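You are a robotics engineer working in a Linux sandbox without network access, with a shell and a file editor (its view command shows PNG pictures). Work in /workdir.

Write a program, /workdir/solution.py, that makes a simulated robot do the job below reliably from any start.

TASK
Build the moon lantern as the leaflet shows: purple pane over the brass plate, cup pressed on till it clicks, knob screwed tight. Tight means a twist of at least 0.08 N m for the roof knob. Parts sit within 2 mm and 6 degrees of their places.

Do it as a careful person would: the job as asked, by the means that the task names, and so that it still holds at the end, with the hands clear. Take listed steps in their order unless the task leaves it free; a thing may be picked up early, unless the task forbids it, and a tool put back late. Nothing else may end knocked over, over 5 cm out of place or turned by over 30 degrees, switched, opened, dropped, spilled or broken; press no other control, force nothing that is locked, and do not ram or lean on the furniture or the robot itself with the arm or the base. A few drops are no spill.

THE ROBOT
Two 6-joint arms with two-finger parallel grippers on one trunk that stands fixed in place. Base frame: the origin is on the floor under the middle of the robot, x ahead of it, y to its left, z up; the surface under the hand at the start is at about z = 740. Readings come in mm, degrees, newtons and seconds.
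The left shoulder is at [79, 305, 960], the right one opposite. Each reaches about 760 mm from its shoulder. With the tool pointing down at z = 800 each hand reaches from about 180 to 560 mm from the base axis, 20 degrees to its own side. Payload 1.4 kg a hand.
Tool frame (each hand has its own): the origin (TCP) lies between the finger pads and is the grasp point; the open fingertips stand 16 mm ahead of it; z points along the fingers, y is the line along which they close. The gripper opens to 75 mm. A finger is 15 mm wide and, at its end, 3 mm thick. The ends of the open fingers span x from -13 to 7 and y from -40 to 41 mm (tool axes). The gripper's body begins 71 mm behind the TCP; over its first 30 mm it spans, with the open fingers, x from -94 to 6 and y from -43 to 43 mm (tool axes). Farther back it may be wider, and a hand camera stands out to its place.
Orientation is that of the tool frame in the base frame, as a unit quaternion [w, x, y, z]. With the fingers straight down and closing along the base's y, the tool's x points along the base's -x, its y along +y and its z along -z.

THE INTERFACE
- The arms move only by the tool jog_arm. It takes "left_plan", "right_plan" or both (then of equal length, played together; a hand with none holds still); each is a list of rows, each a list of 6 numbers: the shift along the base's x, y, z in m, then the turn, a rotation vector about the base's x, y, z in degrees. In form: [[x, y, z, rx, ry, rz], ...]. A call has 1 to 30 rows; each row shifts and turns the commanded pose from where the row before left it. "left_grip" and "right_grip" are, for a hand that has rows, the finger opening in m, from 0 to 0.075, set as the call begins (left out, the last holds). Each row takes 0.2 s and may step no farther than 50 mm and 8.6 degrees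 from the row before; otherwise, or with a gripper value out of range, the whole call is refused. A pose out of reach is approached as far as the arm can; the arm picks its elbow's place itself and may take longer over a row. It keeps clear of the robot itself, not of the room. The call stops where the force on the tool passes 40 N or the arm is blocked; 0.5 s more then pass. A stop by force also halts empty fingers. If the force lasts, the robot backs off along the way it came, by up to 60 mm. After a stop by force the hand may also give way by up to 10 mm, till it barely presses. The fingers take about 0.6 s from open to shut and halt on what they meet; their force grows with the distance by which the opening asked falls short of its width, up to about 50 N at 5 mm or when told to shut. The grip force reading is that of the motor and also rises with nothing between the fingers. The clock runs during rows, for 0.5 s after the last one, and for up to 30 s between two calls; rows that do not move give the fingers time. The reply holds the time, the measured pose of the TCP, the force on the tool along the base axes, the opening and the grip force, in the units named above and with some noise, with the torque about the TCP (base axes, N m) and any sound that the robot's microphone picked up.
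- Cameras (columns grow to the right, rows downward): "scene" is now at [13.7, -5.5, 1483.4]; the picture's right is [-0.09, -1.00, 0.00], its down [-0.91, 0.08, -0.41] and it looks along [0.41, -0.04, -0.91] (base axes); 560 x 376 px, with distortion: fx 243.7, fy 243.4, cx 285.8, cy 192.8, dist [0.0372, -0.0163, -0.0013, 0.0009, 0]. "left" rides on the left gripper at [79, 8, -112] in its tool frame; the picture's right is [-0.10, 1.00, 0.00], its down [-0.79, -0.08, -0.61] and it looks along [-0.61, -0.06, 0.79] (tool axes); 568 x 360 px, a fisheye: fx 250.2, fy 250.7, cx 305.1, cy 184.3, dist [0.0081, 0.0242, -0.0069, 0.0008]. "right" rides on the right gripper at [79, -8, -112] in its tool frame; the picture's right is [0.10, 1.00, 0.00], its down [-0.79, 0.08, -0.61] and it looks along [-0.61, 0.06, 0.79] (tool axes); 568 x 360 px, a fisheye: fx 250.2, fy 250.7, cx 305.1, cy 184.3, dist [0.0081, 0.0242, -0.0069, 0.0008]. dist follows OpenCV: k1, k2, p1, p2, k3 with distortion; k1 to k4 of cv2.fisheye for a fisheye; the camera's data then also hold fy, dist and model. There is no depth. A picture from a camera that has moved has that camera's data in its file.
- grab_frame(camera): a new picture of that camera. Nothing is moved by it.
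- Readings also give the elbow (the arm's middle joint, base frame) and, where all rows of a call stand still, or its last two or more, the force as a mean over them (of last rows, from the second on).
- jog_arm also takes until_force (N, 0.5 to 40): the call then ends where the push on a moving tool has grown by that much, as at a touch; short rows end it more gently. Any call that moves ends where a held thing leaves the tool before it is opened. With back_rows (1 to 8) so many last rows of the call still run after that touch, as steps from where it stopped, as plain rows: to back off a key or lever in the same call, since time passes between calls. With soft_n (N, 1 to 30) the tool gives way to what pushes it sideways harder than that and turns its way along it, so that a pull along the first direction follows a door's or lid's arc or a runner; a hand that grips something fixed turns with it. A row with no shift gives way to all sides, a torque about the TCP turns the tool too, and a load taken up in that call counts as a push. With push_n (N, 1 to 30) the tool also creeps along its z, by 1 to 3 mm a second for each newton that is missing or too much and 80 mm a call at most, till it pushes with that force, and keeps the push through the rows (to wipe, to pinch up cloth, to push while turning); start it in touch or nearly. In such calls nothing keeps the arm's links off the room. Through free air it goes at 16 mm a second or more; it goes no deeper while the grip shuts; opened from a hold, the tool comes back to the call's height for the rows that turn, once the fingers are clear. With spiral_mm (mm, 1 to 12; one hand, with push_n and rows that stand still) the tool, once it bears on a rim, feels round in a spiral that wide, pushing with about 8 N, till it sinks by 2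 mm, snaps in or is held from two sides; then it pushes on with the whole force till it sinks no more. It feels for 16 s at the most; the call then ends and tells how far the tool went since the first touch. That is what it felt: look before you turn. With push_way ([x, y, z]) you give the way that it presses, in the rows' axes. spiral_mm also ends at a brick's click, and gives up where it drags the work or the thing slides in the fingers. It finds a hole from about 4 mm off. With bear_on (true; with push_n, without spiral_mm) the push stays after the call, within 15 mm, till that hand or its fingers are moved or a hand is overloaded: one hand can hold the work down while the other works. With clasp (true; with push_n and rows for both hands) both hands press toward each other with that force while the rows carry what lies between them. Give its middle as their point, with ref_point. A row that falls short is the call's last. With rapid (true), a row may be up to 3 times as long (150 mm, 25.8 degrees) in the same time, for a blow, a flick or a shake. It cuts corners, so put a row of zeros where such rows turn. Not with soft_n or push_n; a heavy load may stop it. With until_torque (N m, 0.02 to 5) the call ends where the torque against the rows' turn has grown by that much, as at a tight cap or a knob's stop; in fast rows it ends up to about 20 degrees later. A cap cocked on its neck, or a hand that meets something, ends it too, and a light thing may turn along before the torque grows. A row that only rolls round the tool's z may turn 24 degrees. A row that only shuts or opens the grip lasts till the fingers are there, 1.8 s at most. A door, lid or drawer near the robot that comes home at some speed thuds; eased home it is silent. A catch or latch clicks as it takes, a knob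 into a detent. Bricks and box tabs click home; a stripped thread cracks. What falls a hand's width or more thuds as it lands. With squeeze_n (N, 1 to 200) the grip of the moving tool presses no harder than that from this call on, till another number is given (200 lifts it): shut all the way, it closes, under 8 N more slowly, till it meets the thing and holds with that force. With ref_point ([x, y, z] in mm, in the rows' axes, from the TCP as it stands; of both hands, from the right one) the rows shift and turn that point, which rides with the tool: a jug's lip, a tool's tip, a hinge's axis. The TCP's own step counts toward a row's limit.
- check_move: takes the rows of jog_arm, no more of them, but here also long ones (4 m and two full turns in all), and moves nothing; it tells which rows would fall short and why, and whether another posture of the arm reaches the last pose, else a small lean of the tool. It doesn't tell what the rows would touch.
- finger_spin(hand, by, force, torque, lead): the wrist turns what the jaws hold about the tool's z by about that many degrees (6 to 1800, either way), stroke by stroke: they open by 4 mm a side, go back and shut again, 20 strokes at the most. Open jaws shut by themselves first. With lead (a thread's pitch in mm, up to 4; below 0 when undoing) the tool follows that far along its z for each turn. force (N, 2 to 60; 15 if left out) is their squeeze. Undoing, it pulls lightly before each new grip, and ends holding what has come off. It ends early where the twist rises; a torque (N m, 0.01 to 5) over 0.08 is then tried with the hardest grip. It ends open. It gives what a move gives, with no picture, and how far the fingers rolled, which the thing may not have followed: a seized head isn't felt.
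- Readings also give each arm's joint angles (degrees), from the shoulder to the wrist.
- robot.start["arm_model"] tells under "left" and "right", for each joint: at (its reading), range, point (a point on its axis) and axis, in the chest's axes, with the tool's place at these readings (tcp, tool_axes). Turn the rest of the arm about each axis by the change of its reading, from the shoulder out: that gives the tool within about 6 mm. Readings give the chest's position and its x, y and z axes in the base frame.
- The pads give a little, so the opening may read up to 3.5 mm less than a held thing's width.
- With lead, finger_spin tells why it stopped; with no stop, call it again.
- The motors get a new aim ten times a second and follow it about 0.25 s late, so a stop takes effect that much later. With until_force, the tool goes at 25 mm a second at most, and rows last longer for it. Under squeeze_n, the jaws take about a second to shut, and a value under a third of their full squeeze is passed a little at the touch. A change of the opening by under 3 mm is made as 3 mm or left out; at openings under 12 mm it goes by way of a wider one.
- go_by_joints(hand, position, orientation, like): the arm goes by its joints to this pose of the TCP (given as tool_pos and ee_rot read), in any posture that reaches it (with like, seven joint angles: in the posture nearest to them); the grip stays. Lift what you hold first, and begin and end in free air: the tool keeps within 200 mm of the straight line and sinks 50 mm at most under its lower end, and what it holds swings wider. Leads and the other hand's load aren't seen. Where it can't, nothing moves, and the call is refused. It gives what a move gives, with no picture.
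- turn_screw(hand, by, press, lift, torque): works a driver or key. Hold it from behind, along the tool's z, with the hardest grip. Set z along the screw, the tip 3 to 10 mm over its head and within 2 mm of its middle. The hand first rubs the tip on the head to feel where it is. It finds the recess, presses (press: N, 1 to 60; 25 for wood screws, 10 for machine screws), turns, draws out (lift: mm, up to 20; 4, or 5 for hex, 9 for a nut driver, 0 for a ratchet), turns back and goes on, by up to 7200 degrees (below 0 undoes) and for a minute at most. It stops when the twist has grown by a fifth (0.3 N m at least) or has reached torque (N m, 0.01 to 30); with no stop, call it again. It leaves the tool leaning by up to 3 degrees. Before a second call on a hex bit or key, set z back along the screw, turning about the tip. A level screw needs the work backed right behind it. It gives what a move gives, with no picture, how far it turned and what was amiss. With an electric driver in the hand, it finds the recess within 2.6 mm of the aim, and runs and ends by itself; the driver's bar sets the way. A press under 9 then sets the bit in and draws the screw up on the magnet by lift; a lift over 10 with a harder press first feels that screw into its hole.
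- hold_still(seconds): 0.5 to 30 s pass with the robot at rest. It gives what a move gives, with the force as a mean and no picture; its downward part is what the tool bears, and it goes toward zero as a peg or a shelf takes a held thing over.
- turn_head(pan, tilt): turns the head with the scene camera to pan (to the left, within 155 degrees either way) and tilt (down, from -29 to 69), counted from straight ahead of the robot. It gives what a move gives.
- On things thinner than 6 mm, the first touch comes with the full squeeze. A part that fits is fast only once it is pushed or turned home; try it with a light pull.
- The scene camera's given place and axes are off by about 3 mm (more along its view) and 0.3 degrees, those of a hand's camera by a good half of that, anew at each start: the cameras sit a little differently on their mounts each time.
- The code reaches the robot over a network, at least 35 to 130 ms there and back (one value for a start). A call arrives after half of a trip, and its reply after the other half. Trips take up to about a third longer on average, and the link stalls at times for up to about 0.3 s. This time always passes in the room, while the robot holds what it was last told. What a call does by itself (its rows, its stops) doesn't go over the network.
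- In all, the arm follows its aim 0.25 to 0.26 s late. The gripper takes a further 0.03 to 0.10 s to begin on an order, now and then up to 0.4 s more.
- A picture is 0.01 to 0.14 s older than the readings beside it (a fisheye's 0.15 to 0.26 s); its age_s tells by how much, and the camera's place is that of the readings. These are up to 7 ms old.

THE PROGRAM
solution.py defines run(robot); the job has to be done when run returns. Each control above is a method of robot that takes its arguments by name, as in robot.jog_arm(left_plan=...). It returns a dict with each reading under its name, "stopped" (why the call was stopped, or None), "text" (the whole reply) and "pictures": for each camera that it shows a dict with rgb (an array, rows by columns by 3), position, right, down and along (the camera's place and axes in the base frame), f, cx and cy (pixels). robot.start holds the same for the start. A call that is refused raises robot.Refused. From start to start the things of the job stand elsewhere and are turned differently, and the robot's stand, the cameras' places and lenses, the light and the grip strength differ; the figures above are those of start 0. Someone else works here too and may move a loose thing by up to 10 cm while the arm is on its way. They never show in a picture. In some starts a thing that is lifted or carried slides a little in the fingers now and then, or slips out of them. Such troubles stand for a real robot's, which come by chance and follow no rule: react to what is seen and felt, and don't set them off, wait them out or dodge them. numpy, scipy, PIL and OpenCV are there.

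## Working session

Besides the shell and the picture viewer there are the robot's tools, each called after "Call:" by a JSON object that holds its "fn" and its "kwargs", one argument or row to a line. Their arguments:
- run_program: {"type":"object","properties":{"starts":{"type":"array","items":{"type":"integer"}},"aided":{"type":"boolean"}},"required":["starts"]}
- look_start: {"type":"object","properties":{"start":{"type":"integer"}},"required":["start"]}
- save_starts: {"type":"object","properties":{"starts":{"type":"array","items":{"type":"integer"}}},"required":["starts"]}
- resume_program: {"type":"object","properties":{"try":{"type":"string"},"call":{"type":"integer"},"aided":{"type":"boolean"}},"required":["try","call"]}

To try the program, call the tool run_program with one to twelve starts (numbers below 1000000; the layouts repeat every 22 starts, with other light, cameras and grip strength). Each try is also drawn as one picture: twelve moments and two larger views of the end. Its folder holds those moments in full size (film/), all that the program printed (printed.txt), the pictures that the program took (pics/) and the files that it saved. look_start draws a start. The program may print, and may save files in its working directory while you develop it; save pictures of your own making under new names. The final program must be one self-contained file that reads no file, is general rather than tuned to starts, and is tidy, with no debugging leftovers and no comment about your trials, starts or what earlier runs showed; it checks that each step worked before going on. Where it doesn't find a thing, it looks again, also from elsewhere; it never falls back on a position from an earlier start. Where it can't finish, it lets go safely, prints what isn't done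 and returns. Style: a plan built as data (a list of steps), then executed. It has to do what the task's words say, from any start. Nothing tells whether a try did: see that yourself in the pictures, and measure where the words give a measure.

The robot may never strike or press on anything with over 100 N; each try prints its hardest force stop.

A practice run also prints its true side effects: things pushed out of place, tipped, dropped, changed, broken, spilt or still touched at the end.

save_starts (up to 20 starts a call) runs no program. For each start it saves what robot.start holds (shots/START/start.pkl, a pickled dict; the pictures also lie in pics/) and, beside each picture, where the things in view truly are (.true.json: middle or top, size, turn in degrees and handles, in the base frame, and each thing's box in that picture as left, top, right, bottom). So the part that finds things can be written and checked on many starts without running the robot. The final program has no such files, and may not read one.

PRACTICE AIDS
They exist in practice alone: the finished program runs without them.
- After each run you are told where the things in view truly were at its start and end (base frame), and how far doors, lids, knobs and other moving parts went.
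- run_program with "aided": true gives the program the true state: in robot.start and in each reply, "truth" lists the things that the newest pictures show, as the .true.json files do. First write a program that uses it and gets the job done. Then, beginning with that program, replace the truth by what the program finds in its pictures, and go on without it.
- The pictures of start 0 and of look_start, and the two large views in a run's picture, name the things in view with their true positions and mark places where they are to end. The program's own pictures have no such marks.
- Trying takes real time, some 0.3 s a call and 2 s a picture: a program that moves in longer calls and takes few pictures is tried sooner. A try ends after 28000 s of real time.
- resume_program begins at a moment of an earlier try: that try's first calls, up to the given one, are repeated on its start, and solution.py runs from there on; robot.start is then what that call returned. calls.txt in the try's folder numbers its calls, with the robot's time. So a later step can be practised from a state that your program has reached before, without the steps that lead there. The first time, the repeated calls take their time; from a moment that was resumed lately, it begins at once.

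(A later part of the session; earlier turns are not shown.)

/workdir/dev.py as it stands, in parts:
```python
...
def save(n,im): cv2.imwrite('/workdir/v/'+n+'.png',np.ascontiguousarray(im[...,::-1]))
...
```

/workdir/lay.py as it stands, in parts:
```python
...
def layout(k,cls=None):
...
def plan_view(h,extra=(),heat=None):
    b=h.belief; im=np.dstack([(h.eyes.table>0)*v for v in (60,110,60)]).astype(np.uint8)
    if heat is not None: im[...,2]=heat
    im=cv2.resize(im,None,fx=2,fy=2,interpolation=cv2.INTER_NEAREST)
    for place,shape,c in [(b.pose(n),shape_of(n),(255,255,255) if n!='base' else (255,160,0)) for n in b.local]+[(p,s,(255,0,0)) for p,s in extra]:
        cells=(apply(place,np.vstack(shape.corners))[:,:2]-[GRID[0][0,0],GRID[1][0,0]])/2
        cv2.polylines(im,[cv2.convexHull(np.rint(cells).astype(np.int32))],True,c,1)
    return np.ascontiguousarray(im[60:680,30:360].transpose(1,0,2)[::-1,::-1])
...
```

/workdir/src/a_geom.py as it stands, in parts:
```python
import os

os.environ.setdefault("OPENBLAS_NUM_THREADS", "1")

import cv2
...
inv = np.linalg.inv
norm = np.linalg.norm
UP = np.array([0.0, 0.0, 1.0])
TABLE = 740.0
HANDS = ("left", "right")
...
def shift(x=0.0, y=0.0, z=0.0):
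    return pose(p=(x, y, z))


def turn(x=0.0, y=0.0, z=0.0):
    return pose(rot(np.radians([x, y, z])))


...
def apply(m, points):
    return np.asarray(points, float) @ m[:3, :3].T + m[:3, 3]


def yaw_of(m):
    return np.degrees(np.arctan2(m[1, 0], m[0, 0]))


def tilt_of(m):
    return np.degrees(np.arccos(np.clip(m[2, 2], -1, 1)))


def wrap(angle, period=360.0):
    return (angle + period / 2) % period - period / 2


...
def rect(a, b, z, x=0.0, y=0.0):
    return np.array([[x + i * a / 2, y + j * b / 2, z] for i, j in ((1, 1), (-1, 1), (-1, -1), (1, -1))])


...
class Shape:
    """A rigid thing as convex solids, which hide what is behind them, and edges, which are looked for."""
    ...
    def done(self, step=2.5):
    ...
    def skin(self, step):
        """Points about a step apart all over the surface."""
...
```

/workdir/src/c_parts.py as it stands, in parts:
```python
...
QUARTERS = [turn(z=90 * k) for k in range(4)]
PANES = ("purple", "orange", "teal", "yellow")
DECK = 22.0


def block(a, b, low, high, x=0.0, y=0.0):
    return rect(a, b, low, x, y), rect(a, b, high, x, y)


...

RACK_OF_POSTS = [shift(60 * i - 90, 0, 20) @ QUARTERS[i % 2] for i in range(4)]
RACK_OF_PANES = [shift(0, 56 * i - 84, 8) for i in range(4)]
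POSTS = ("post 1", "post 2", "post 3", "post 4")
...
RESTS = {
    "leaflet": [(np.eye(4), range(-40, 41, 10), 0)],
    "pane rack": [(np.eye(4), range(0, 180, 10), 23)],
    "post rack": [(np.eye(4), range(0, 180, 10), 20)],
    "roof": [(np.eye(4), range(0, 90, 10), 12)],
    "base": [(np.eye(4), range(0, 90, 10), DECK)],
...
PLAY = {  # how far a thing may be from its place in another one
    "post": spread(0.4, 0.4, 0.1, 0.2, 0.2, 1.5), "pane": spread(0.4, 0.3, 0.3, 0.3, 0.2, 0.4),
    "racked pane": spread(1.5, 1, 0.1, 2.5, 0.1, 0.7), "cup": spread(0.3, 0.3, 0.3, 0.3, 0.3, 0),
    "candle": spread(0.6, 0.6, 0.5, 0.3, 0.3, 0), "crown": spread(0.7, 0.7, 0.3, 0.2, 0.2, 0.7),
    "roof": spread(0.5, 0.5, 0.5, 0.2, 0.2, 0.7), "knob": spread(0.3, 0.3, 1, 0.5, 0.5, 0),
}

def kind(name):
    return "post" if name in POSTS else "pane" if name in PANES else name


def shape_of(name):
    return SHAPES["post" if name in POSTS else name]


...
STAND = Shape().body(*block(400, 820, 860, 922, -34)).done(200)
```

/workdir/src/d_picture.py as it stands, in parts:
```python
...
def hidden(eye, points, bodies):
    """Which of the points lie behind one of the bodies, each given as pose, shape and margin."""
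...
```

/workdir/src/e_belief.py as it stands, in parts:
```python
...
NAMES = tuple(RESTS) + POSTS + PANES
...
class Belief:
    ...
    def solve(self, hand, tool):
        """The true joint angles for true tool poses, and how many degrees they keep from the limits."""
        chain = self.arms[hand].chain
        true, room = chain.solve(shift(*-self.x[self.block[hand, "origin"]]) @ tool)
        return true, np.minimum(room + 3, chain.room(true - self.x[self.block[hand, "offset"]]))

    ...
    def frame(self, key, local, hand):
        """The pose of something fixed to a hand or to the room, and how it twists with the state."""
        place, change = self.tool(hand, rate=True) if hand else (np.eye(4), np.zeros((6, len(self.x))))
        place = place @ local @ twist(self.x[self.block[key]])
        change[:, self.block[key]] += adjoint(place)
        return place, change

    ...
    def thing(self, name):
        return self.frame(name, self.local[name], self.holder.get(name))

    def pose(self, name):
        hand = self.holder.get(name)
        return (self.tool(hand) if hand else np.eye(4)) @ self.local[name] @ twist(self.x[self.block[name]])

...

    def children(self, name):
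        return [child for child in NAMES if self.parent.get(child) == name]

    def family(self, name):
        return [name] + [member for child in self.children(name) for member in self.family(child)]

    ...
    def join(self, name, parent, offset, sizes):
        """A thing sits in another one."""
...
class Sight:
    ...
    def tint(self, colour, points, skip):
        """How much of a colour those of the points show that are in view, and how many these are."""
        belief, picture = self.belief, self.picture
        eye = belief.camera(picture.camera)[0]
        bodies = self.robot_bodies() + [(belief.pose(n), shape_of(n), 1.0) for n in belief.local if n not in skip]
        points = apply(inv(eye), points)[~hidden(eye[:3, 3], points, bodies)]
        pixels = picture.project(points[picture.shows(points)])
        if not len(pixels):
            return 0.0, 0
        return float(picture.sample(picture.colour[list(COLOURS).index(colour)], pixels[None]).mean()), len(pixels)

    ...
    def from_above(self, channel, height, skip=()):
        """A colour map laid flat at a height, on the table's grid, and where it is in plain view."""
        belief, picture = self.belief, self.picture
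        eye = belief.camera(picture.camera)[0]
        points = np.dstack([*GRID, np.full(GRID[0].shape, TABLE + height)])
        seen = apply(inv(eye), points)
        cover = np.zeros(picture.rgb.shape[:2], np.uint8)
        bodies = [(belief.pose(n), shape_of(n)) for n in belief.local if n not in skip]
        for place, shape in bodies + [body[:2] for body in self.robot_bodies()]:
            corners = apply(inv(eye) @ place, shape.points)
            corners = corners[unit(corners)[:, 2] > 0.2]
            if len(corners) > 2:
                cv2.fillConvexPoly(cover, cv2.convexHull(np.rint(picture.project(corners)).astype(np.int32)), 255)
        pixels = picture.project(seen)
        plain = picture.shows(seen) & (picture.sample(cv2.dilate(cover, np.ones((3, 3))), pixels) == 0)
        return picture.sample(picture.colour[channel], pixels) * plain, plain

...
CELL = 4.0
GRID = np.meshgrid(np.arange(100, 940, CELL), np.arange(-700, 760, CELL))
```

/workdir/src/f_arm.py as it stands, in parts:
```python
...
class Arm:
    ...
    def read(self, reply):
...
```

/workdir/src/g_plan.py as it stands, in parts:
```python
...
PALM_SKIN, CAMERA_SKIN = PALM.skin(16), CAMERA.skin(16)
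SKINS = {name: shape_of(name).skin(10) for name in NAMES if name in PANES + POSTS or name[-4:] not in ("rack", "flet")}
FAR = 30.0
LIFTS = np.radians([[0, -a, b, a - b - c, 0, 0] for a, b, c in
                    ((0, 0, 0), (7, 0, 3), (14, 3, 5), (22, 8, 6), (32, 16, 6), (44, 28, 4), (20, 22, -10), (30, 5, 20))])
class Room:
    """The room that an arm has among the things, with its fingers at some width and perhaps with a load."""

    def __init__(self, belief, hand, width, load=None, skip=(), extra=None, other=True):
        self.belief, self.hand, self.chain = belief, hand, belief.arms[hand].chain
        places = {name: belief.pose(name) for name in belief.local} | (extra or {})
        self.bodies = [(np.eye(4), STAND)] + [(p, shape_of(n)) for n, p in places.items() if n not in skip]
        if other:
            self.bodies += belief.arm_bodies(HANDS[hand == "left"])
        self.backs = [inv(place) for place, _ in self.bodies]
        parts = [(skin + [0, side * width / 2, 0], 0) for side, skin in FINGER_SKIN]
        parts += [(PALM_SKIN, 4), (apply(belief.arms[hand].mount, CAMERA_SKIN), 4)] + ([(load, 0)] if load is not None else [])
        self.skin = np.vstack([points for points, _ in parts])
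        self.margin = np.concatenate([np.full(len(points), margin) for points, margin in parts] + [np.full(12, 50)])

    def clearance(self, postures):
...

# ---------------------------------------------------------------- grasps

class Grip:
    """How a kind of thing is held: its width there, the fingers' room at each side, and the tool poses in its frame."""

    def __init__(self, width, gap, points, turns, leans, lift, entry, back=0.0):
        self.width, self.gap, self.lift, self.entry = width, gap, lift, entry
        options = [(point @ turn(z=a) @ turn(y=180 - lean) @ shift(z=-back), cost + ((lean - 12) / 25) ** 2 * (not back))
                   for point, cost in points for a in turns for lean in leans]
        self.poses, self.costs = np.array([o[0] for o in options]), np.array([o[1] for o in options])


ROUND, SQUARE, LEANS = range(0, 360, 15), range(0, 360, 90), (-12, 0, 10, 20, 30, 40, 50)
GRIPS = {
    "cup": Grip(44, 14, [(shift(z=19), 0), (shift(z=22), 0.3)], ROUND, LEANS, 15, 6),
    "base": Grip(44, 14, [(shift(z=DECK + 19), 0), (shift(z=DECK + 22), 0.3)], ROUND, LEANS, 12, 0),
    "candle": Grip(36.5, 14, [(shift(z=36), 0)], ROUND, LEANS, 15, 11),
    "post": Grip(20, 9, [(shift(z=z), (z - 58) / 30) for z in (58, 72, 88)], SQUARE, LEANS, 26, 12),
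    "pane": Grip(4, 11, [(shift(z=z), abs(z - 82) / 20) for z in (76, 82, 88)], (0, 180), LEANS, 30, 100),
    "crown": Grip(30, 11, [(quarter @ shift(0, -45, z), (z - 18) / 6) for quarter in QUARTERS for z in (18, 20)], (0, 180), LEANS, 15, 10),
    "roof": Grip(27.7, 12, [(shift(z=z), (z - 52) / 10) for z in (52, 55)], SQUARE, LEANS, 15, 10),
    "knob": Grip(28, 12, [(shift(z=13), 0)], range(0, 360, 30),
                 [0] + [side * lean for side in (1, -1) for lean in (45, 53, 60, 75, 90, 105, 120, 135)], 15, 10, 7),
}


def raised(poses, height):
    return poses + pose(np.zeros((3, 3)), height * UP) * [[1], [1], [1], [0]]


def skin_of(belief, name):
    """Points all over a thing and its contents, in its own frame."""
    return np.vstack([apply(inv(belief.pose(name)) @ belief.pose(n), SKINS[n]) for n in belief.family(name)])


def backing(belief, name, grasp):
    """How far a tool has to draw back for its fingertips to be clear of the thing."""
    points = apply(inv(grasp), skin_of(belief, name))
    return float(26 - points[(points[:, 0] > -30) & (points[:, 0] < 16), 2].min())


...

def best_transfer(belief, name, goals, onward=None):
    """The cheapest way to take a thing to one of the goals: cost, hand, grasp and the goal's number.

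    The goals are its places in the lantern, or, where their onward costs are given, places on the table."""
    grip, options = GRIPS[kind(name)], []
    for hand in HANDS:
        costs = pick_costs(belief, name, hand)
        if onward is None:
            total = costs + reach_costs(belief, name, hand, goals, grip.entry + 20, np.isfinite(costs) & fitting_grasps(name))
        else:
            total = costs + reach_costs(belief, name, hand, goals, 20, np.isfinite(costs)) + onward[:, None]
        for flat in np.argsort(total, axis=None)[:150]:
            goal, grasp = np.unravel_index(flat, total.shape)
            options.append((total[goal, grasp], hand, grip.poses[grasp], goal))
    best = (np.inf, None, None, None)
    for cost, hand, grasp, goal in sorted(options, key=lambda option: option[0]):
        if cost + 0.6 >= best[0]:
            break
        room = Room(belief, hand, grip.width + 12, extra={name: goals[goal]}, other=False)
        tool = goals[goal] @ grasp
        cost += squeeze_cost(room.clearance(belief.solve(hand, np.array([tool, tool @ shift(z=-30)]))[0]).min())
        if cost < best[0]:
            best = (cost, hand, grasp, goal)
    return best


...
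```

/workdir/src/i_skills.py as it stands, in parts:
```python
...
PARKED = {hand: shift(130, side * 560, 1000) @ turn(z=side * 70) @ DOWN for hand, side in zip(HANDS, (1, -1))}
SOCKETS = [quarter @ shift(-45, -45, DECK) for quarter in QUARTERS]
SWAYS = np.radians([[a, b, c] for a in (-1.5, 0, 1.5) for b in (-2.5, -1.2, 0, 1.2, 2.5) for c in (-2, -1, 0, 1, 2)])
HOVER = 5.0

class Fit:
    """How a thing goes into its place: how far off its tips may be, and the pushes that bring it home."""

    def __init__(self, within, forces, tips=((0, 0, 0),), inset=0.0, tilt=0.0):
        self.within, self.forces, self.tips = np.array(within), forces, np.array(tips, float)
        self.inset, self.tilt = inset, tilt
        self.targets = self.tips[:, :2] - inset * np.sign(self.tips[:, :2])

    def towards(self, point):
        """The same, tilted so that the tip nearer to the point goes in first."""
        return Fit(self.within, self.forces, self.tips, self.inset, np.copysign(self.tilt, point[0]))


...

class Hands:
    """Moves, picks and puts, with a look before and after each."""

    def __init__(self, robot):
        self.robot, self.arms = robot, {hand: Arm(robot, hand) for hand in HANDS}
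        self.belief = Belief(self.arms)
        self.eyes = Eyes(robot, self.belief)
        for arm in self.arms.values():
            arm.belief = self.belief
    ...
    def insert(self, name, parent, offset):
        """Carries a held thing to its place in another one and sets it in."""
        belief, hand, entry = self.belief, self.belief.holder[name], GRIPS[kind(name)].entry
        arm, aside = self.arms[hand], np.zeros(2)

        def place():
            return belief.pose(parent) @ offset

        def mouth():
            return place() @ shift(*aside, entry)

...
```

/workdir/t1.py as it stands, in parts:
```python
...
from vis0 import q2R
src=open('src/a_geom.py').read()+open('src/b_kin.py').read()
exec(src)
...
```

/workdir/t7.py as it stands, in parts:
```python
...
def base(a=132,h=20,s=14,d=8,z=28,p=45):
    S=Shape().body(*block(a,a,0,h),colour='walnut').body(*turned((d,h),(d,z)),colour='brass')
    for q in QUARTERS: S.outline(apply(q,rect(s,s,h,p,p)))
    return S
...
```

```bash
cd /workdir
python - <<'E'
p='src/g_plan.py'; s=open(p).read()
i=s.index('# ---------------------------------------------------------------- grasps')
head=s[:i]
head=head.replace('''SKINS = {name: shape_of(name).skin(10) for name in NAMES if name in PANES + POSTS or name[-4:] not in ("rack", "flet")}''','''SKINS = {name: shape_of(name).skin(25 if name in FIXTURES else 10) for name in NAMES}''')
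head=head.replace('''    def __init__(self, belief, hand, width, load=None, skip=(), extra=None, other=True):''','''    def __init__(self, belief, hand, width, load=None, skip=(), extra=(), other=True):''')
head=head.replace('''        places = {name: belief.pose(name) for name in belief.local} | (extra or {})
        self.bodies = [(np.eye(4), STAND)] + [(p, shape_of(n)) for n, p in places.items() if n not in skip]
''','''        self.bodies = [(np.eye(4), STAND), *belief.bodies(skip), *extra]
''')
body='''# ---------------------------------------------------------------- grasps

ROUND, SQUARE, LEANS = range(0, 360, 15), range(0, 360, 90), (-12, 0, 10, 20, 30, 40, 45, 50)
SIDEWAYS = [side * lean for side in (1, -1) for lean in (45, 53, 60, 75, 90, 105, 120, 135)]
LOOSE = 6.0  # a grasp that costs this much or more only serves to move a thing about


def grasps(points, turns, leans=LEANS, back=0.0):
    """Tool poses in a thing's frame, each with its cost, from points with theirs."""
    return [(point @ turn(z=a) @ turn(y=180 - lean) @ shift(z=-back), cost + ((lean - 12) / 25) ** 2 * (not back))
            for point, cost in points for a in turns for lean in leans]


def heights(*levels, step):
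    return [(shift(z=z), abs(z - levels[0]) / step) for z in levels]


class Grip:
    """How a kind of thing is held: its width there, the fingers' room at each side, how far it is lifted out."""

    def __init__(self, width, gap, lift, options):
        self.width, self.gap, self.lift = width, gap, lift
        self.poses, self.costs = map(np.array, zip(*options))
        self.firm = (self.costs < LOOSE) & (self.poses[:, 2, 2] < 0.1)


GRIPS = {
    "cup": Grip(44, 14, 15, grasps(heights(19, 22, step=10), ROUND)),
    "base": Grip(44, 14, 15, grasps(heights(DECK + 19, DECK + 22, step=10), ROUND)),
    "candle": Grip(36.5, 14, 15, grasps(heights(36, 44, step=10), ROUND)),
    "post": Grip(20, 9, 26, grasps(heights(58, 72, 88, step=30), SQUARE)),
    "pane": Grip(4, 11, 30, grasps(heights(82, 76, 88, step=20), (0, 180))),
    "crown": Grip(30, 11, 15, grasps([(quarter @ shift(y=-45) @ point, cost) for quarter in QUARTERS
                                      for point, cost in heights(18, 20, step=6)], (0, 180))),
    "roof": Grip(27.7, 12, 15, grasps(heights(52, 55, step=10), SQUARE)),
    "knob": Grip(28, 12, 15, grasps(heights(13, step=1), range(0, 360, 30), [0] + SIDEWAYS, 7)
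                 + grasps([(shift(z=15) @ turn(x=a), LOOSE + abs(a) / 40) for a in (-80, -50, -25, 25, 50, 80)], (0, 180), SIDEWAYS, 7)),
}
HANDLES = {kind: Grip(GRIPS[kind].width, GRIPS[kind].gap, 0, grasps(heights(50, 65, step=30), turns))
           for kind, turns in (("post", SQUARE), ("pane", (0, 180)))}


def raised(poses, height):
    return poses + pose(np.zeros((3, 3)), height * UP) * [[1], [1], [1], [0]]


def skin_of(belief, name):
    """Points all over a thing and its contents, in its own frame."""
    return np.vstack([apply(inv(belief.pose(name)) @ belief.pose(n), SKINS[n]) for n in belief.family(name)])


def backing(belief, name, grasp):
    """How far a tool has to draw back for its fingertips to be clear of the thing."""
    points = apply(inv(grasp), skin_of(belief, name))
    return float(26 - points[(points[:, 0] > -30) & (points[:, 0] < 16), 2].min())


def strain(belief, hand, *tools):
    """A cost for postures near the arm's limits, infinite beyond them."""
    total = 0
    for tool in tools:
        q, room = belief.solve(hand, tool)
        reach = np.hypot(tool[..., 0, 3] + 30, np.minimum(np.abs(tool[..., 1, 3]), 60))
        total = np.maximum(total, np.where((room > 2) & (reach > 225), 6 / np.maximum(room, 2) + (q[..., 4] / 0.8) ** 2, np.inf))
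    return total


def squeeze_cost(room, tools):
    """A cost for how little room a hand has in these poses and on its way out of them."""
    least = np.minimum(*[room.clearance(room.belief.solve(room.hand, tools @ shift(z=-back))[0]) for back in (0, 30)])
    return np.where(least > 1.5, 3 / np.maximum(least, 1.5), np.inf)


def reach_costs(belief, grip, hand, places, rise, able=True):
    """For each place of a thing and each grasp: what it costs to hold it there, to raise it and to draw back."""
    axes = np.einsum("pi,gij->pgj", places[:, 2, :3], grip.poses[:, :3, :3])
    lowest = places[:, None, 2, 3] + places[:, 2, :3] @ grip.poses[:, :3, 3].T + (axes @ KNUCKLES.T).min(2)
    rows, columns = np.nonzero((np.abs(axes[..., 1]) < 0.2) & (axes[..., 2] < 0.1) & (lowest > TABLE + 6) & able)
    tools, costs = places[rows] @ grip.poses[columns], np.full(axes.shape[:2], np.inf)
    costs[rows, columns] = strain(belief, hand, tools, raised(tools, rise), tools @ shift(z=-42))
    return costs + (axes[..., 1] / 0.15) ** 2 + 2 * (1 + axes[..., 2]) ** 2


def pick_costs(belief, name, hand, grip=None, **scene):
    """The cost of each grasp of a thing where it is."""
    grip, place = grip or GRIPS[kind(name)], belief.pose(name)
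    costs = grip.costs + reach_costs(belief, grip, hand, place[None], grip.lift)[0]
    able = np.flatnonzero(np.isfinite(costs))
    if len(able):
        costs[able] += squeeze_cost(Room(belief, hand, grip.width + 2 * grip.gap, other=False, **scene), place @ grip.poses[able])
    return costs


def seat_costs(belief, name, hand, goals, able=True):
    """For each of a part's places in the lantern and each grasp: what it costs to set it in."""
    grip = GRIPS[kind(name)]
    return reach_costs(belief, grip, hand, goals, FITS[kind(name)].entry + 20, able & grip.firm)


Transfer = namedtuple("Transfer", "cost hand grasp goal", defaults=(np.inf, None, None, None))


def best_transfer(belief, name, goals, onward=None):
    """The cheapest way to take a thing to one of the goals.

    The goals are its places in the lantern, or, where their onward costs are given, places on the table."""
    grip, options, best = GRIPS[kind(name)], [], Transfer()
    for hand in HANDS:
        costs = pick_costs(belief, name, hand)
        if onward is None:
            total = costs + seat_costs(belief, name, hand, goals, np.isfinite(costs))
        else:
            total = costs + reach_costs(belief, grip, hand, goals, 20, np.isfinite(costs)) + onward[:, None]
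        for flat in np.argsort(total, axis=None)[:200]:
            goal, grasp = np.unravel_index(flat, total.shape)
            options.append(Transfer(total[goal, grasp], hand, grip.poses[grasp], goal))
    for option in sorted(options, key=lambda option: option.cost):
        if option.cost + 0.6 >= best.cost:
            break
        goal = goals[option.goal]
        room = Room(belief, option.hand, grip.width + 12, skip=belief.family(name), extra=[(goal, shape_of(name))], other=False)
        cost = option.cost + squeeze_cost(room, goal @ option.grasp[None])[0]
        if cost < best.cost:
            best = option._replace(cost=cost)
    return best


ARCS = np.array([[g for g, _ in grasps(heights(13, step=1), range(720, 0, -10), [lean], 7)] for lean in (0, 15, 30)])


def best_arc(belief, place):
    """The cheapest way to turn the knob: a transfer whose grasp is the run of grasps that one stroke goes through."""
    best = Transfer()
    for hand in HANDS:
        for lean, able in enumerate(strain(belief, hand, place @ ARCS, place @ ARCS @ shift(z=-20)) < 1.7):
            ends = np.flatnonzero(np.diff(np.r_[0, able, 0])).reshape(-1, 2)
            for first, last in ends[ends[:, 1] - ends[:, 0] > 4]:
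                cost = 30 / min(last - first, 22) + 1.5 * lean
                if cost < best.cost:
                    best = Transfer(cost, hand, ARCS[lean, first:last][:22])
    return best


VIEWS = np.array([g for back in (80, 130) for g, _ in grasps(heights(0, step=1), ROUND, (0, 15, 30, 45), back)])


def viewpoints(belief, point, skip=()):
    """Hands and tool poses for a close and open view of a point: the best first, then ones well apart from it."""
    options, tools = [], shift(*point) @ VIEWS
    bodies = [(place, shape, 3) for place, shape in [(np.eye(4), STAND), *belief.bodies(skip)]]
    for hand in HANDS:
        costs = strain(belief, hand, tools) + norm(VIEWS[:, :3, 3], axis=1) / 60 + 3 * (1 + VIEWS[:, 2, 2])
        able = np.flatnonzero(np.isfinite(costs))
        if len(able):
            clear = Room(belief, hand, 75, other=False).clearance(belief.solve(hand, tools[able])[0])
            options += [(costs[k] + 30 / c, hand, tools[k]) for k, c in zip(able, clear) if c > 20]
    eyes = []
    for _, hand, tool in sorted(options, key=lambda option: option[0]):
        eye = (tool @ belief.arms[hand].mount)[:3, 3]
        if all(norm(eye - other) > 90 for other in eyes) and not hidden(eye, point[None], bodies)[0]:
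            eyes.append(eye)
            yield hand, tool


# ---------------------------------------------------------------- places on the table

def distance_map(bodies):
    """How far each cell of the grid is from the ground that the bodies cover."""
    free = np.ones(GRID[0].shape, np.uint8)
    for place, shape in bodies:
        cv2.fillConvexPoly(free, cv2.convexHull(cells_of(apply(place, np.vstack(shape.corners))).astype(np.int32)), 0)
    return CELL * cv2.distanceTransform(free, cv2.DIST_L2, 5)


def cells_of(points):
    return np.rint((points[..., :2] - [GRID[0][0, 0], GRID[1][0, 0]]) / CELL).astype(int)


def least_under(distances, places, name):
    """The least value of a map under a thing, for each of its places."""
    cells = cells_of(SKINS[name] @ places[:, :3, :3].swapaxes(1, 2) + places[:, None, :3, 3])
    return distances[cells[..., 1].clip(0, len(distances) - 1), cells[..., 0].clip(0, distances.shape[1] - 1)].min(1)


def resting_places(belief, name, table, keep_out=(), count=50):
    """Poses in which a thing can be put down on free table, and a cost for how crowded each is."""
    radius = norm(np.vstack(shape_of(name).corners)[:, :2], axis=1).max() + 8 * (name == "knob")
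    room = np.minimum(distance_map(belief.bodies(belief.family(name))), distance_map(keep_out) - 35) - radius
    spans = [np.hypot(GRID[0] - arm.chain.origin[0], GRID[1] - arm.chain.origin[1]) for arm in belief.arms.values()]
    crowding = np.where((room > 8) & (table > radius), 25 / np.clip(room, 8, 60), np.inf)
    merit = crowding + np.abs(np.minimum(*spans) - 370) / 100 + np.maximum(*spans) / 400 + np.maximum(270 - GRID[0], 0) / 20
    places, costs = [], []
    for _ in range(count):
        cell = np.unravel_index(merit.argmin(), merit.shape)
        if np.isfinite(merit[cell]):
            for rest, _, _ in RESTS[name]:
                spot, centred = shift(GRID[0][cell], GRID[1][cell], TABLE), shift(*-apply(rest, shape_of(name).middle)[:2]) @ rest
                places += [spot @ turn(z=yaw) @ centred for yaw in range(0, 360, 30)]
                costs += [crowding[cell] + max(270 - GRID[0][cell], 0) / 30] * 12
            merit[np.hypot(GRID[0] - GRID[0][cell], GRID[1] - GRID[1][cell]) < 45] = np.inf
    return np.reshape(places, (-1, 4, 4)), np.array(costs)


def onward_costs(belief, name, places, crowding, home):
    """What it costs to get a thing home from each place, at once or by way of another; home has each grasp's cost there."""
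    grip = GRIPS[kind(name)]
    there = np.hstack([reach_costs(belief, grip, hand, places, 20) + grip.costs for hand in HANDS]) + crowding[:, None]
    direct = (there + np.hstack(home)).min(1)
    return crowding + np.minimum(direct, 4 + (there + (there + direct[:, None]).min(0)).min(1))


def places_of(name, base):
    """A part's places in a lantern whose base has this pose."""
    parent, offsets = SEATS[name]
    return (base if parent == "base" else places_of(parent, base)[0]) @ offsets


def building_costs(belief, sites):
    """What it costs to fit all parts, for each pose of the base."""
    def least(name, names):
        """For each of the names, each site and each of the places: the cost of the best hand and grasp."""
        grip, goals, costs = GRIPS[kind(name)], sites[:, None] @ places_of(name, np.eye(4)), []
        for hand in HANDS:
            picks = np.array([pick_costs(belief, n, hand) for n in names])
            if name not in POSTS:
                picks = np.minimum(picks, grip.costs + (10 if name not in PANES or hand == nearer else np.inf))
            seats = seat_costs(belief, name, hand, goals.reshape(-1, 4, 4), np.isfinite(picks).any(0))
            costs.append((picks[:, None] + seats).min(2).reshape(len(names), len(sites), -1))
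        return np.minimum(*costs).clip(0, 100)

    nearer = HANDS[int(belief.pose("pane rack")[1, 3] < 0)]
    total = sum(least(name, [name])[0].min(1) for name in PANES + ("crown", "roof", "knob"))
    for k, costs in enumerate(least(POSTS[0], POSTS).swapaxes(0, 1)):
        total[k] += costs[linear_sum_assignment(costs)].sum()
    return total


def lantern_sites(belief, table):
    """The better poses for the base, its present one first, with what each costs to clear and to build on."""
    here = belief.pose("base")
    spots = [shift(x, y, TABLE) for x in range(300, 520, 15) for y in range(-210, 211, 20)]
    spots = [spot for spot in spots if best_arc(belief, places_of("knob", spot)[0]).cost < 8]
    sites = np.array([here] + [spot @ turn(z=yaw_of(here) + yaw) for spot in spots for yaw in range(-45, 45, 15)])
    rim = least_under(table, sites, "base")
    gaps = {name: least_under(distance_map([(belief.pose(name), shape_of(name))]), sites, "base")
            for name in belief.local if name not in belief.parent and name != "base"}
    costs = sum(40 / gap.clip(4, 80) if name in FIXTURES else np.interp(gap, [20, 70], [3, 0]) for name, gap in gaps.items())
    costs += np.repeat([best_arc(belief, places_of("knob", spot)[0]).cost for spot in [here] + spots], [1] + [6] * len(spots))
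    costs[1:] += np.where((rim > 0) & (np.min([gaps[name] for name in FIXTURES if name in gaps], 0) > 12), 2.5, np.inf)[1:]
    costs += 8 / rim.clip(4, 40)
    chosen = np.r_[0, 1 + np.argsort(costs[1:])[:min(400, np.isfinite(costs[1:]).sum())]]
    return sites[chosen], costs[chosen] + building_costs(belief, sites[chosen])
'''
open(p,'w').write(head.replace("FAR = 30.0\n","KNUCKLES = np.array([[-94, 0, -63], [100, 0, -100], [95, 0, -135]])  # the corners of a hand that a lean brings lowest\nFAR = 30.0\n")+body)

def edit(p,*pairs):
    s=open(p).read()
    for a,b in zip(pairs[::2],pairs[1::2]):
        assert a in s,(p,a)
        s=s.replace(a,b)
    open(p,'w').write(s)
edit('src/a_geom.py','import os\n\n','import os\nfrom collections import namedtuple\n\n')
edit('src/e_belief.py','''    def children(self''','''    def bodies(self, skip=()):
        return [(self.pose(name), shape_of(name)) for name in self.local if name not in skip]

    def children(self''',
'[(belief.pose(n), shape_of(n), 1.0) for n in belief.local if n not in skip]','[(place, shape, 1.0) for place, shape in belief.bodies(skip)]',
'''        bodies = [(belief.pose(n), shape_of(n)) for n in belief.local if n not in skip]
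        for place, shape in bodies + [''','''        for place, shape in belief.bodies(skip) + [''')
s=open('src/i_skills.py').read()
i,j=s.index('class Fit:'),s.index('class Hands:')
s=s[:i]+s[j:]
s=s.replace('SOCKETS = [quarter @ shift(-45, -45, DECK) for quarter in QUARTERS]\n','').replace('GRIPS[kind(name)].entry','FITS[kind(name)].entry')
open('src/i_skills.py','w').write(s)
edit('src/c_parts.py','''def kind(name):''','''def spun(place, step):
    return np.array([place @ turn(z=angle) for angle in range(0, 360, step)])


# What each part sits in, and its places there. The base's plate is on its -y side.
SEATS = {
    "cup": ("base", spun(shift(z=DECK), 15)),
    "candle": ("cup", spun(shift(z=9), 15)),
    **{post: ("base", spun(np.eye(4), 90) @ shift(-45, -45, DECK)) for post in POSTS},
    **{pane: ("base", quarter @ spun(shift(0, -45, DECK), 180)) for pane, quarter in zip(PANES, QUARTERS)},
    "crown": ("base", spun(shift(z=DECK + 100), 90)),
    "roof": ("crown", spun(shift(z=3.7), 90)),
    "knob": ("roof", spun(shift(z=CHIMNEY + THREAD), 15)),
}


class Fit:
    """How a part goes into its place: from what height, how far off its tips may be, and the pushes that bring it home."""

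    def __init__(self, entry, within, forces, tips=((0, 0, 0),), inset=0.0, tilt=0.0):
        self.entry, self.within, self.forces, self.tips = entry, np.array(within), forces, np.array(tips, float)
        self.inset, self.tilt = inset, tilt
        self.targets = self.tips[:, :2] - inset * np.sign(self.tips[:, :2])

    def towards(self, point):
        """The same, tilted so that the tip nearer to the point goes in first."""
        return Fit(self.entry, self.within, self.forces, self.tips, self.inset, np.copysign(self.tilt, point[0]))


FITS = {
    "cup": Fit(6, (1.5, 1.5), (6, 12, 18, 24, 30)),
    "candle": Fit(11, (1.0, 1.0), (3,)),
    "post": Fit(12, (0.9, 0.9), (4, 8), [(0, 0, -12)]),
    "pane": Fit(100, (1.3, 0.4), (3,), [(-39.5, 0, 0), (39.5, 0, 0)], 1.3, 8.0),
    "crown": Fit(10, (1.0, 1.0), (4, 8), [(-45, -45, 0), (45, 45, 0)]),
    "roof": Fit(8.3, (0.8, 0.8), (4, 8), [(-30, -30, 0), (30, 30, 0)]),
    "knob": Fit(4.6, (1.0, 1.0), ()),
}


def kind(name):''',
'DECK = 22.0\n','FIXTURES = ("leaflet", "pane rack", "post rack")\nDECK, CHIMNEY = 22.0, 56.0  # the heights of the base\'s top and of the roof\'s\nTHREAD, PITCH = 6.0, 1.0\n',
'\nRACK_OF_POSTS','LANTERN = Shape().body(*block(132, 132, 0, 150), rect(30, 30, 190)).done(50)\n\nRACK_OF_POSTS')
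E
cat > t16.py <<'E'
from lay import *
ims=[]
for k in map(int,sys.argv[1:]) if sys.argv[1:] else range(22):
    h,b=layout(k); b.join('cup','base',shift(z=DECK),PLAY['cup']); t=time.time()
    S,c=lantern_sites(b,h.eyes.table); t1=time.time()-t
    r=best_transfer(b,'base',S,c); i=c.argmin()
    print(k,'%.1fs'%t1,len(S),'here %.1f'%c[0],'best %.1f'%c[i],S[i][:2,3],round(wrap(yaw_of(S[i]),90)),'arc',[round(x,1) if isinstance(x,float) else x if isinstance(x,str) else len(x) for x in best_arc(b,places_of('knob',S[i])[0])[:3]],'transfer',round(r.cost,1),r.hand,S[r.goal][:2,3] if r.hand else None)
    im=plan_view(h,[(S[i],LANTERN)]); cv2.putText(im,str(k),(5,20),0,.7,(255,255,0),2); ims.append(im[20:300,110:510])
while len(ims)%4: ims.append(ims[0]*0)
save('a',np.vstack([np.hstack(ims[i:i+4]) for i in range(0,len(ims),4)]))
E
python t16.py
```

```text
0 18.2s 401 here 32.6 best 27.9 [300. -30.] 5 arc [1.4, 'right', 22] transfer 29.7 right [300. -30.]
1 16.6s 401 here 35.5 best 22.5 [330. -30.] 7 arc [1.4, 'right', 22] transfer 24.4 right [330. -30.]
2 19.4s 401 here 19.3 best 19.0 [345. -50.] -24 arc [1.4, 'right', 22] transfer 20.8 right [345. -50.]
3 16.4s 401 here 140.4 best 20.6 [315. -30.] -1 arc [1.4, 'right', 22] transfer 22.8 left [315. -30.]
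4 16.8s 401 here 26.4 best 22.2 [330. -30.] 6 arc [1.4, 'right', 22] transfer 24.1 right [330. -30.]
5 17.0s 401 here 442.8 best 141.9 [375. -90.] 2 arc [1.4, 'right', 22] transfer 144.2 left [375. -90.]
6 19.3s 401 here 39.7 best 21.3 [330. -50.] 16 arc [1.4, 'right', 22] transfer 23.3 left [330. -50.]
7 19.2s 400 here 256.4 best 56.3 [420.  30.] 3 arc [np.float64(3.5), 'left', 15] transfer 58.4 left [420.  30.]
8 18.0s 401 here 340.0 best 34.4 [375. -30.] 10 arc [np.float64(3.1), 'right', 19] transfer 36.6 left [375. -30.]
9 15.6s 401 here 52.4 best 33.9 [375. -30.] -3 arc [np.float64(3.2), 'right', 18] transfer 36.1 right [375. -30.]
10 18.5s 401 here 19.7 best 19.7 [ 349. -140.] 16 arc [1.4, 'right', 22] transfer 21.4 right [ 349. -140.]
11 17.1s 401 here 343.5 best 32.6 [375. -10.] -8 arc [np.float64(3.3), 'right', 17] transfer 35.0 left [375. -10.]
12 16.8s 401 here 333.6 best 42.2 [420. -30.] 2 arc [np.float64(3.6), 'right', 14] transfer 44.1 right [420. -30.]
13 15.5s 401 here 49.3 best 33.5 [330. -30.] -17 arc [1.4, 'right', 22] transfer 35.7 right [330. -30.]
14 14.8s 401 here 23.3 best 22.0 [330.  50.] 1 arc [1.4, 'left', 22] transfer 23.8 left [330.  50.]
15 14.0s 401 here 37.0 best 22.4 [ 315. -130.] -6 arc [1.4, 'right', 22] transfer 24.5 right [ 315. -130.]
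16 15.0s 401 here 337.3 best 29.5 [390. -30.] -11 arc [np.float64(3.3), 'right', 17] transfer 32.0 right [390. -30.]
17 16.5s 401 here 62.7 best 34.5 [375. -30.] 0 arc [np.float64(3.1), 'right', 19] transfer 36.7 right [375. -30.]
18 16.3s 401 here inf best 26.2 [375. -90.] 5 arc [1.4, 'right', 22] transfer 29.5 right [375. -90.]
19 15.5s 401 here 42.2 best 27.0 [330. -30.] 0 arc [1.4, 'right', 22] transfer 29.0 left [330. -30.]
20 15.1s 401 here 29.1 best 26.8 [300. -10.] -4 arc [1.4, 'right', 22] transfer 28.6 right [300. -10.]
21 17.4s 401 here 139.5 best 22.7 [330.  30.] 6 arc [1.4, 'left', 22] transfer 24.8 right [330.  30.]
```

View /workdir/v/a.png

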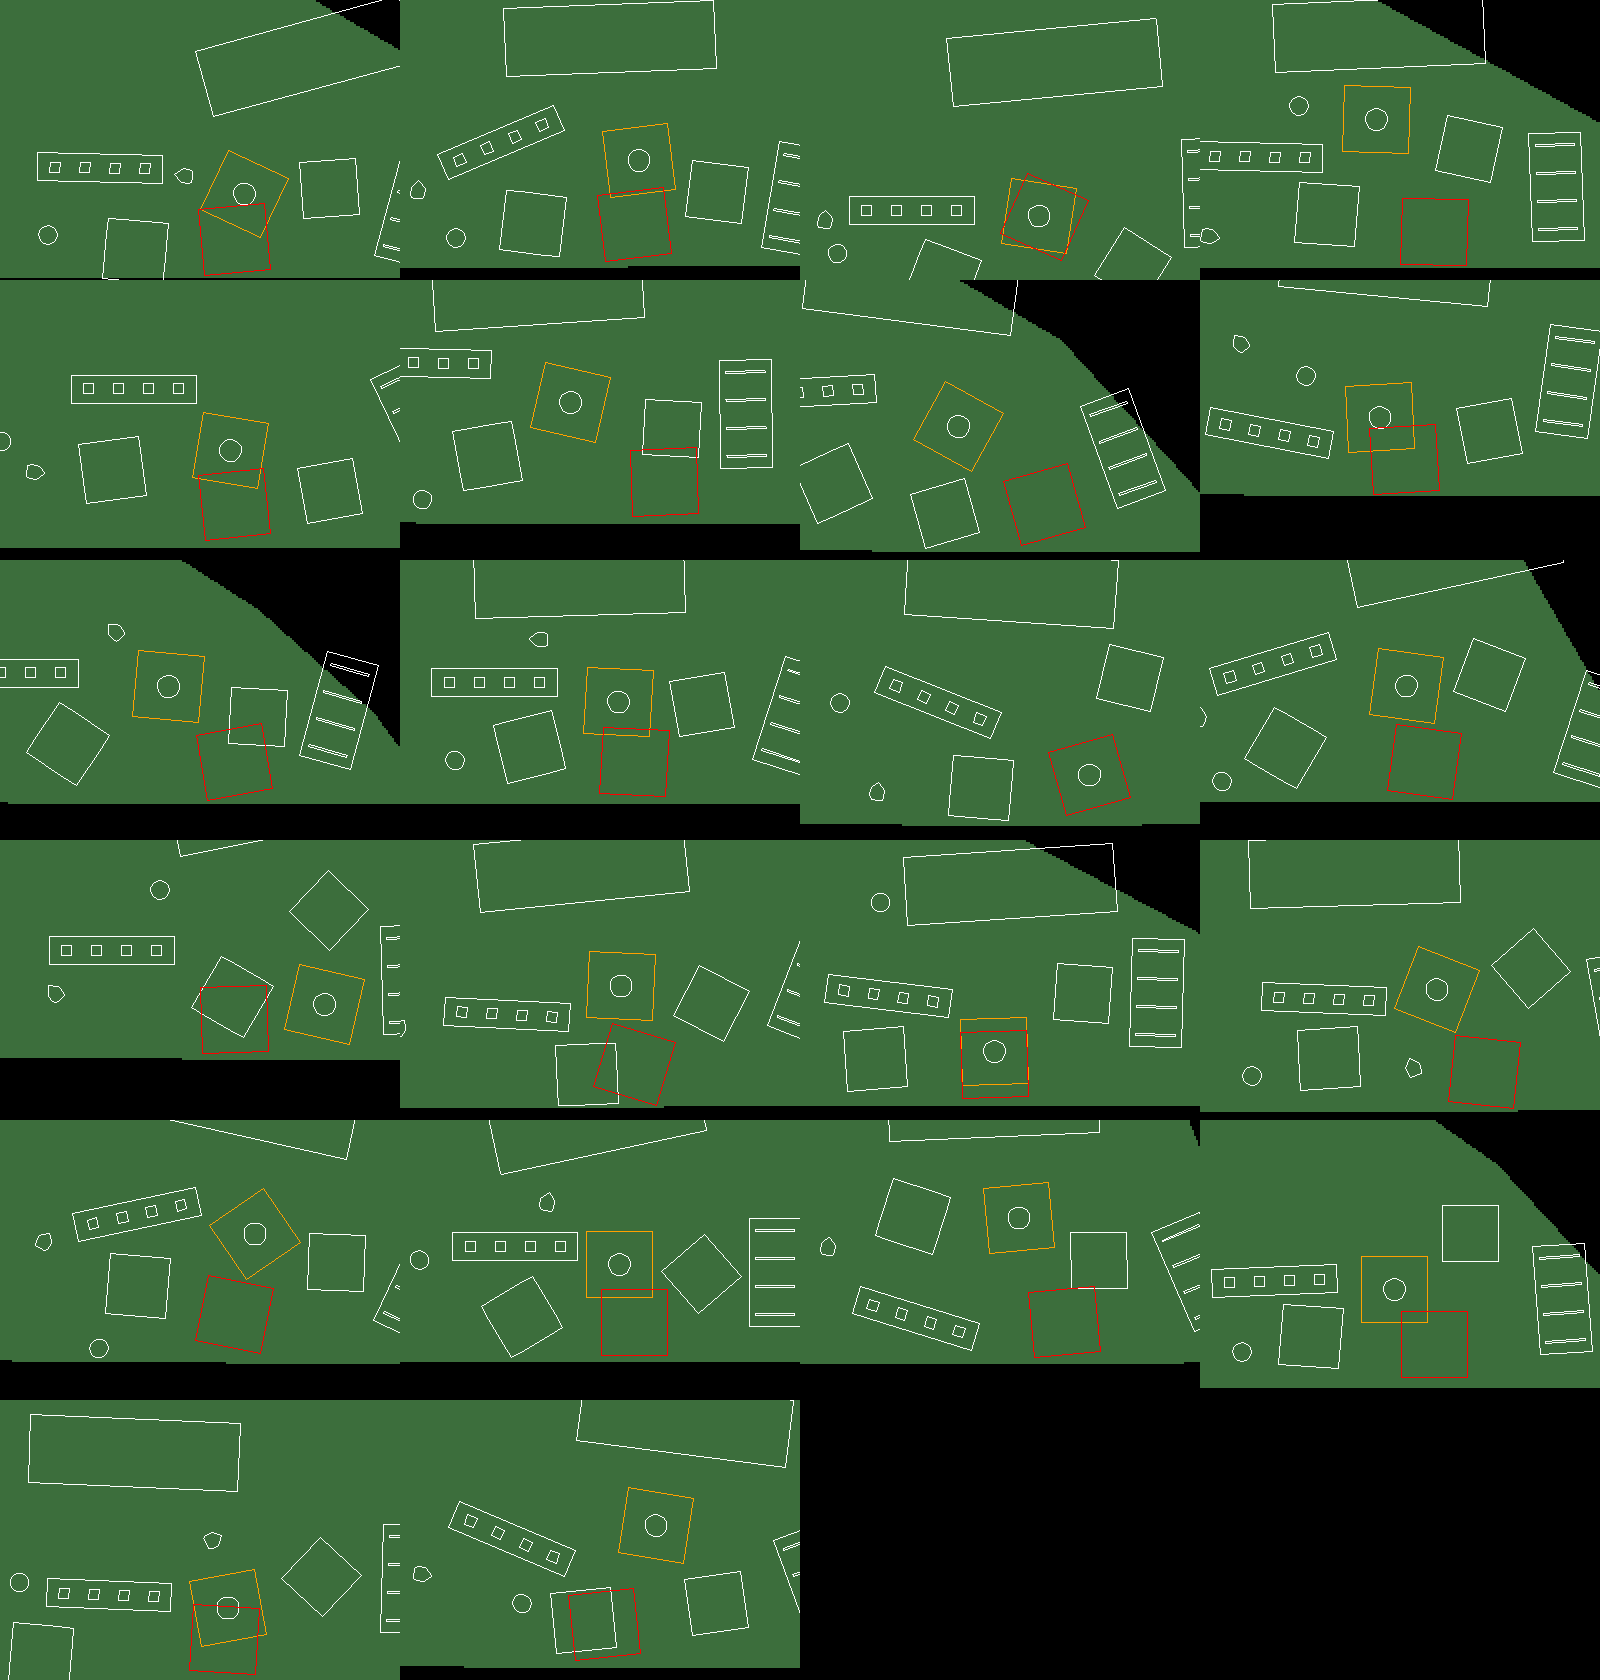

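```bash
cd /workdir && cat > t17.py <<'E'
from lay import *
def breakdown(b,site):
    out=[]
    for name in PANES+('crown','roof','knob'):
        g=places_of(name,site); out.append('%s %s'%(name[:3],'/'.join('%.1f'%(pick_costs(b,name,hd)+seat_costs(b,name,hd,g)).min() for hd in HANDS)+'(%.1f)'%min((GRIPS[kind(name)].costs+seat_costs(b,name,hd,g)).min() for hd in HANDS)))
    print('  ',' '.join(out)); g=places_of('post 1',site)
    print('   posts',[np.min([(pick_costs(b,p,hd)+seat_costs(b,p,hd,g)).min(1) for hd in HANDS],0).round(1).tolist() for p in POSTS])
for k,sites in ((5,[(375,-90,2),(375,0,0),(375,40,0),(375,40,20),(390,40,45),(375,100,0)]),(7,[(420,30,3),(420,-30,0),(420,-80,0)]),(12,[(420,-30,2)])):
    h,b=layout(k)
    print(k,[(p,int(180-tilt_of(GRIPS['post'].poses[i])),int(yaw_of(b.pose(p)@GRIPS['post'].poses[i]))) for p in POSTS[::3] for i in np.flatnonzero(np.isfinite(pick_costs(b,p,'left')[:32]))])
    for x,y,a in sites: print(k,x,y,a); breakdown(b,shift(x,y,TABLE)@turn(z=a))
E
python t17.py
```

```text
5 [('post 1', 29, 179), ('post 1', 40, 179), ('post 1', 45, 179), ('post 1', 50, 179), ('post 4', 19, 179), ('post 4', 29, 179), ('post 4', 40, 179), ('post 4', 45, 179), ('post 4', 50, 179)]
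5 375 -90 2
   pur inf/0.8(0.3) ora inf/1.2(0.6) tea inf/1.2(0.4) yel inf/inf(0.3) cro 2.0/6.4(0.2) roo 3.4/1.3(0.3) kno inf/inf(0.3)
   posts [[inf, inf, 2.3, 2.3], [2.2, inf, inf, 1.8], [inf, inf, 1.9, 1.9], [2.0, inf, inf, 1.6]]
5 375 0 0
   pur inf/0.9(0.4) ora inf/1.5(0.8) tea inf/1.7(0.4) yel inf/inf(0.4) cro 1.7/6.5(0.3) roo 3.5/1.4(0.5) kno inf/inf(0.3)
   posts [[inf, inf, 2.3, 2.2], [2.0, inf, inf, 1.9], [inf, inf, 1.9, 1.8], [1.8, inf, inf, 1.7]]
5 375 40 0
   pur inf/1.2(0.5) ora inf/2.2(0.6) tea inf/2.6(0.4) yel inf/inf(0.4) cro 1.7/6.4(0.2) roo 3.4/1.5(0.4) kno inf/inf(0.3)
   posts [[inf, inf, 2.3, 2.1], [1.9, inf, inf, 1.9], [inf, inf, 1.9, 1.7], [1.7, inf, inf, 1.7]]
5 375 40 20
   pur inf/1.1(0.4) ora inf/4.3(0.5) tea inf/1.8(0.4) yel inf/inf(0.3) cro 1.7/6.2(0.2) roo 3.3/1.4(0.4) kno inf/inf(0.3)
   posts [[inf, inf, 2.1, 2.3], [2.1, inf, inf, 1.7], [inf, inf, 1.7, 1.9], [1.9, inf, inf, 1.6]]
5 390 40 45
   pur inf/1.2(0.5) ora inf/inf(0.4) tea inf/1.5(0.6) yel inf/inf(0.3) cro 1.7/5.7(0.3) roo 3.0/1.4(0.3) kno inf/inf(0.3)
   posts [[inf, inf, 1.9, 2.5], [2.3, inf, inf, 1.6], [inf, inf, 1.5, 2.1], [2.1, inf, 3.0, 1.4]]
5 375 100 0
   pur inf/1.5(0.4) ora inf/3.7(0.6) tea inf/5.9(0.3) yel inf/inf(0.3) cro 1.6/6.3(0.2) roo 3.3/2.1(0.3) kno inf/inf(0.3)
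   posts [[inf, inf, 2.3, 2.1], [1.8, inf, inf, 2.0], [inf, inf, 1.9, 1.7], [1.7, inf, inf, 1.8]]
7 [('post 1', 0, 79), ('post 1', 9, 79), ('post 1', 0, 169), ('post 1', 9, 169), ('post 1', 19, 169), ('post 1', 29, 169), ('post 1', 40, 169), ('post 1', 45, 169), ('post 1', 50, 169), ('post 1', 11, -101), ('post 1', 0, -101), ('post 1', 9, -101), ('post 1', 19, -101), ('post 4', 0, 169), ('post 4', 9, 169), ('post 4', 19, 169), ('post 4', 29, 169), ('post 4', 40, 169), ('post 4', 45, 169), ('post 4', 50, 169), ('post 4', 0, -101), ('post 4', 9, -101), ('post 4', 19, -101), ('post 4', 29, -101), ('post 4', 40, -101), ('post 4', 45, -101), ('post 4', 11, 78), ('post 4', 0, 78), ('post 4', 9, 78), ('post 4', 19, 78)]
7 420 30 3
   pur inf/1.3(0.6) ora inf/4.1(1.3) tea inf/inf(0.4) yel inf/inf(0.5) cro 2.0/inf(0.3) roo 3.4/1.7(0.5) kno inf/inf(0.3)
   posts [[1.6, 1.6, 1.0, 0.9], [1.0, 1.9, 1.0, 0.9], [1.0, 1.4, 1.0, 0.9], [1.0, 1.6, 1.0, 0.9]]
7 420 -30 0
   pur inf/1.1(0.4) ora inf/2.6(1.4) tea inf/inf(0.6) yel inf/inf(0.5) cro 2.2/inf(0.3) roo 3.5/1.4(0.5) kno inf/inf(0.3)
   posts [[2.1, 3.8, 1.3, 1.0], [1.2, inf, 1.4, 0.9], [1.3, 2.5, 1.2, 0.9], [1.2, 3.6, 1.4, 0.9]]
7 420 -80 0
   pur inf/0.9(0.4) ora inf/1.9(0.9) tea inf/inf(0.5) yel inf/inf(0.4) cro 2.4/inf(0.2) roo 3.6/1.3(0.4) kno inf/inf(0.3)
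   posts [[inf, inf, 1.7, 1.1], [1.9, inf, 1.9, 1.0], [2.5, 4.5, 1.5, 1.0], [1.8, inf, 1.8, 1.0]]
12 [('post 1', 0, 90), ('post 1', 9, 90), ('post 1', 19, 90), ('post 1', 29, 90), ('post 1', 9, 180), ('post 1', 19, 180), ('post 1', 29, 180), ('post 1', 40, 180), ('post 1', 45, 180), ('post 1', 50, 180), ('post 1', 11, -90), ('post 1', 0, -90), ('post 1', 9, -90), ('post 1', 19, -90), ('post 4', 19, 180), ('post 4', 29, 180), ('post 4', 40, 180), ('post 4', 45, 180), ('post 4', 50, 180)]
12 420 -30 2
   pur inf/1.0(0.4) ora inf/2.4(1.4) tea inf/1.6(0.6) yel inf/inf(0.5) cro 2.1/1.8(0.3) roo inf/3.8(0.5) kno 2.7/inf(0.3)
   posts [[1.9, inf, 1.4, 1.2], [1.4, 2.9, 2.2, 1.2], [2.2, inf, 1.4, 1.3], [1.6, 4.6, inf, 1.4]]
```

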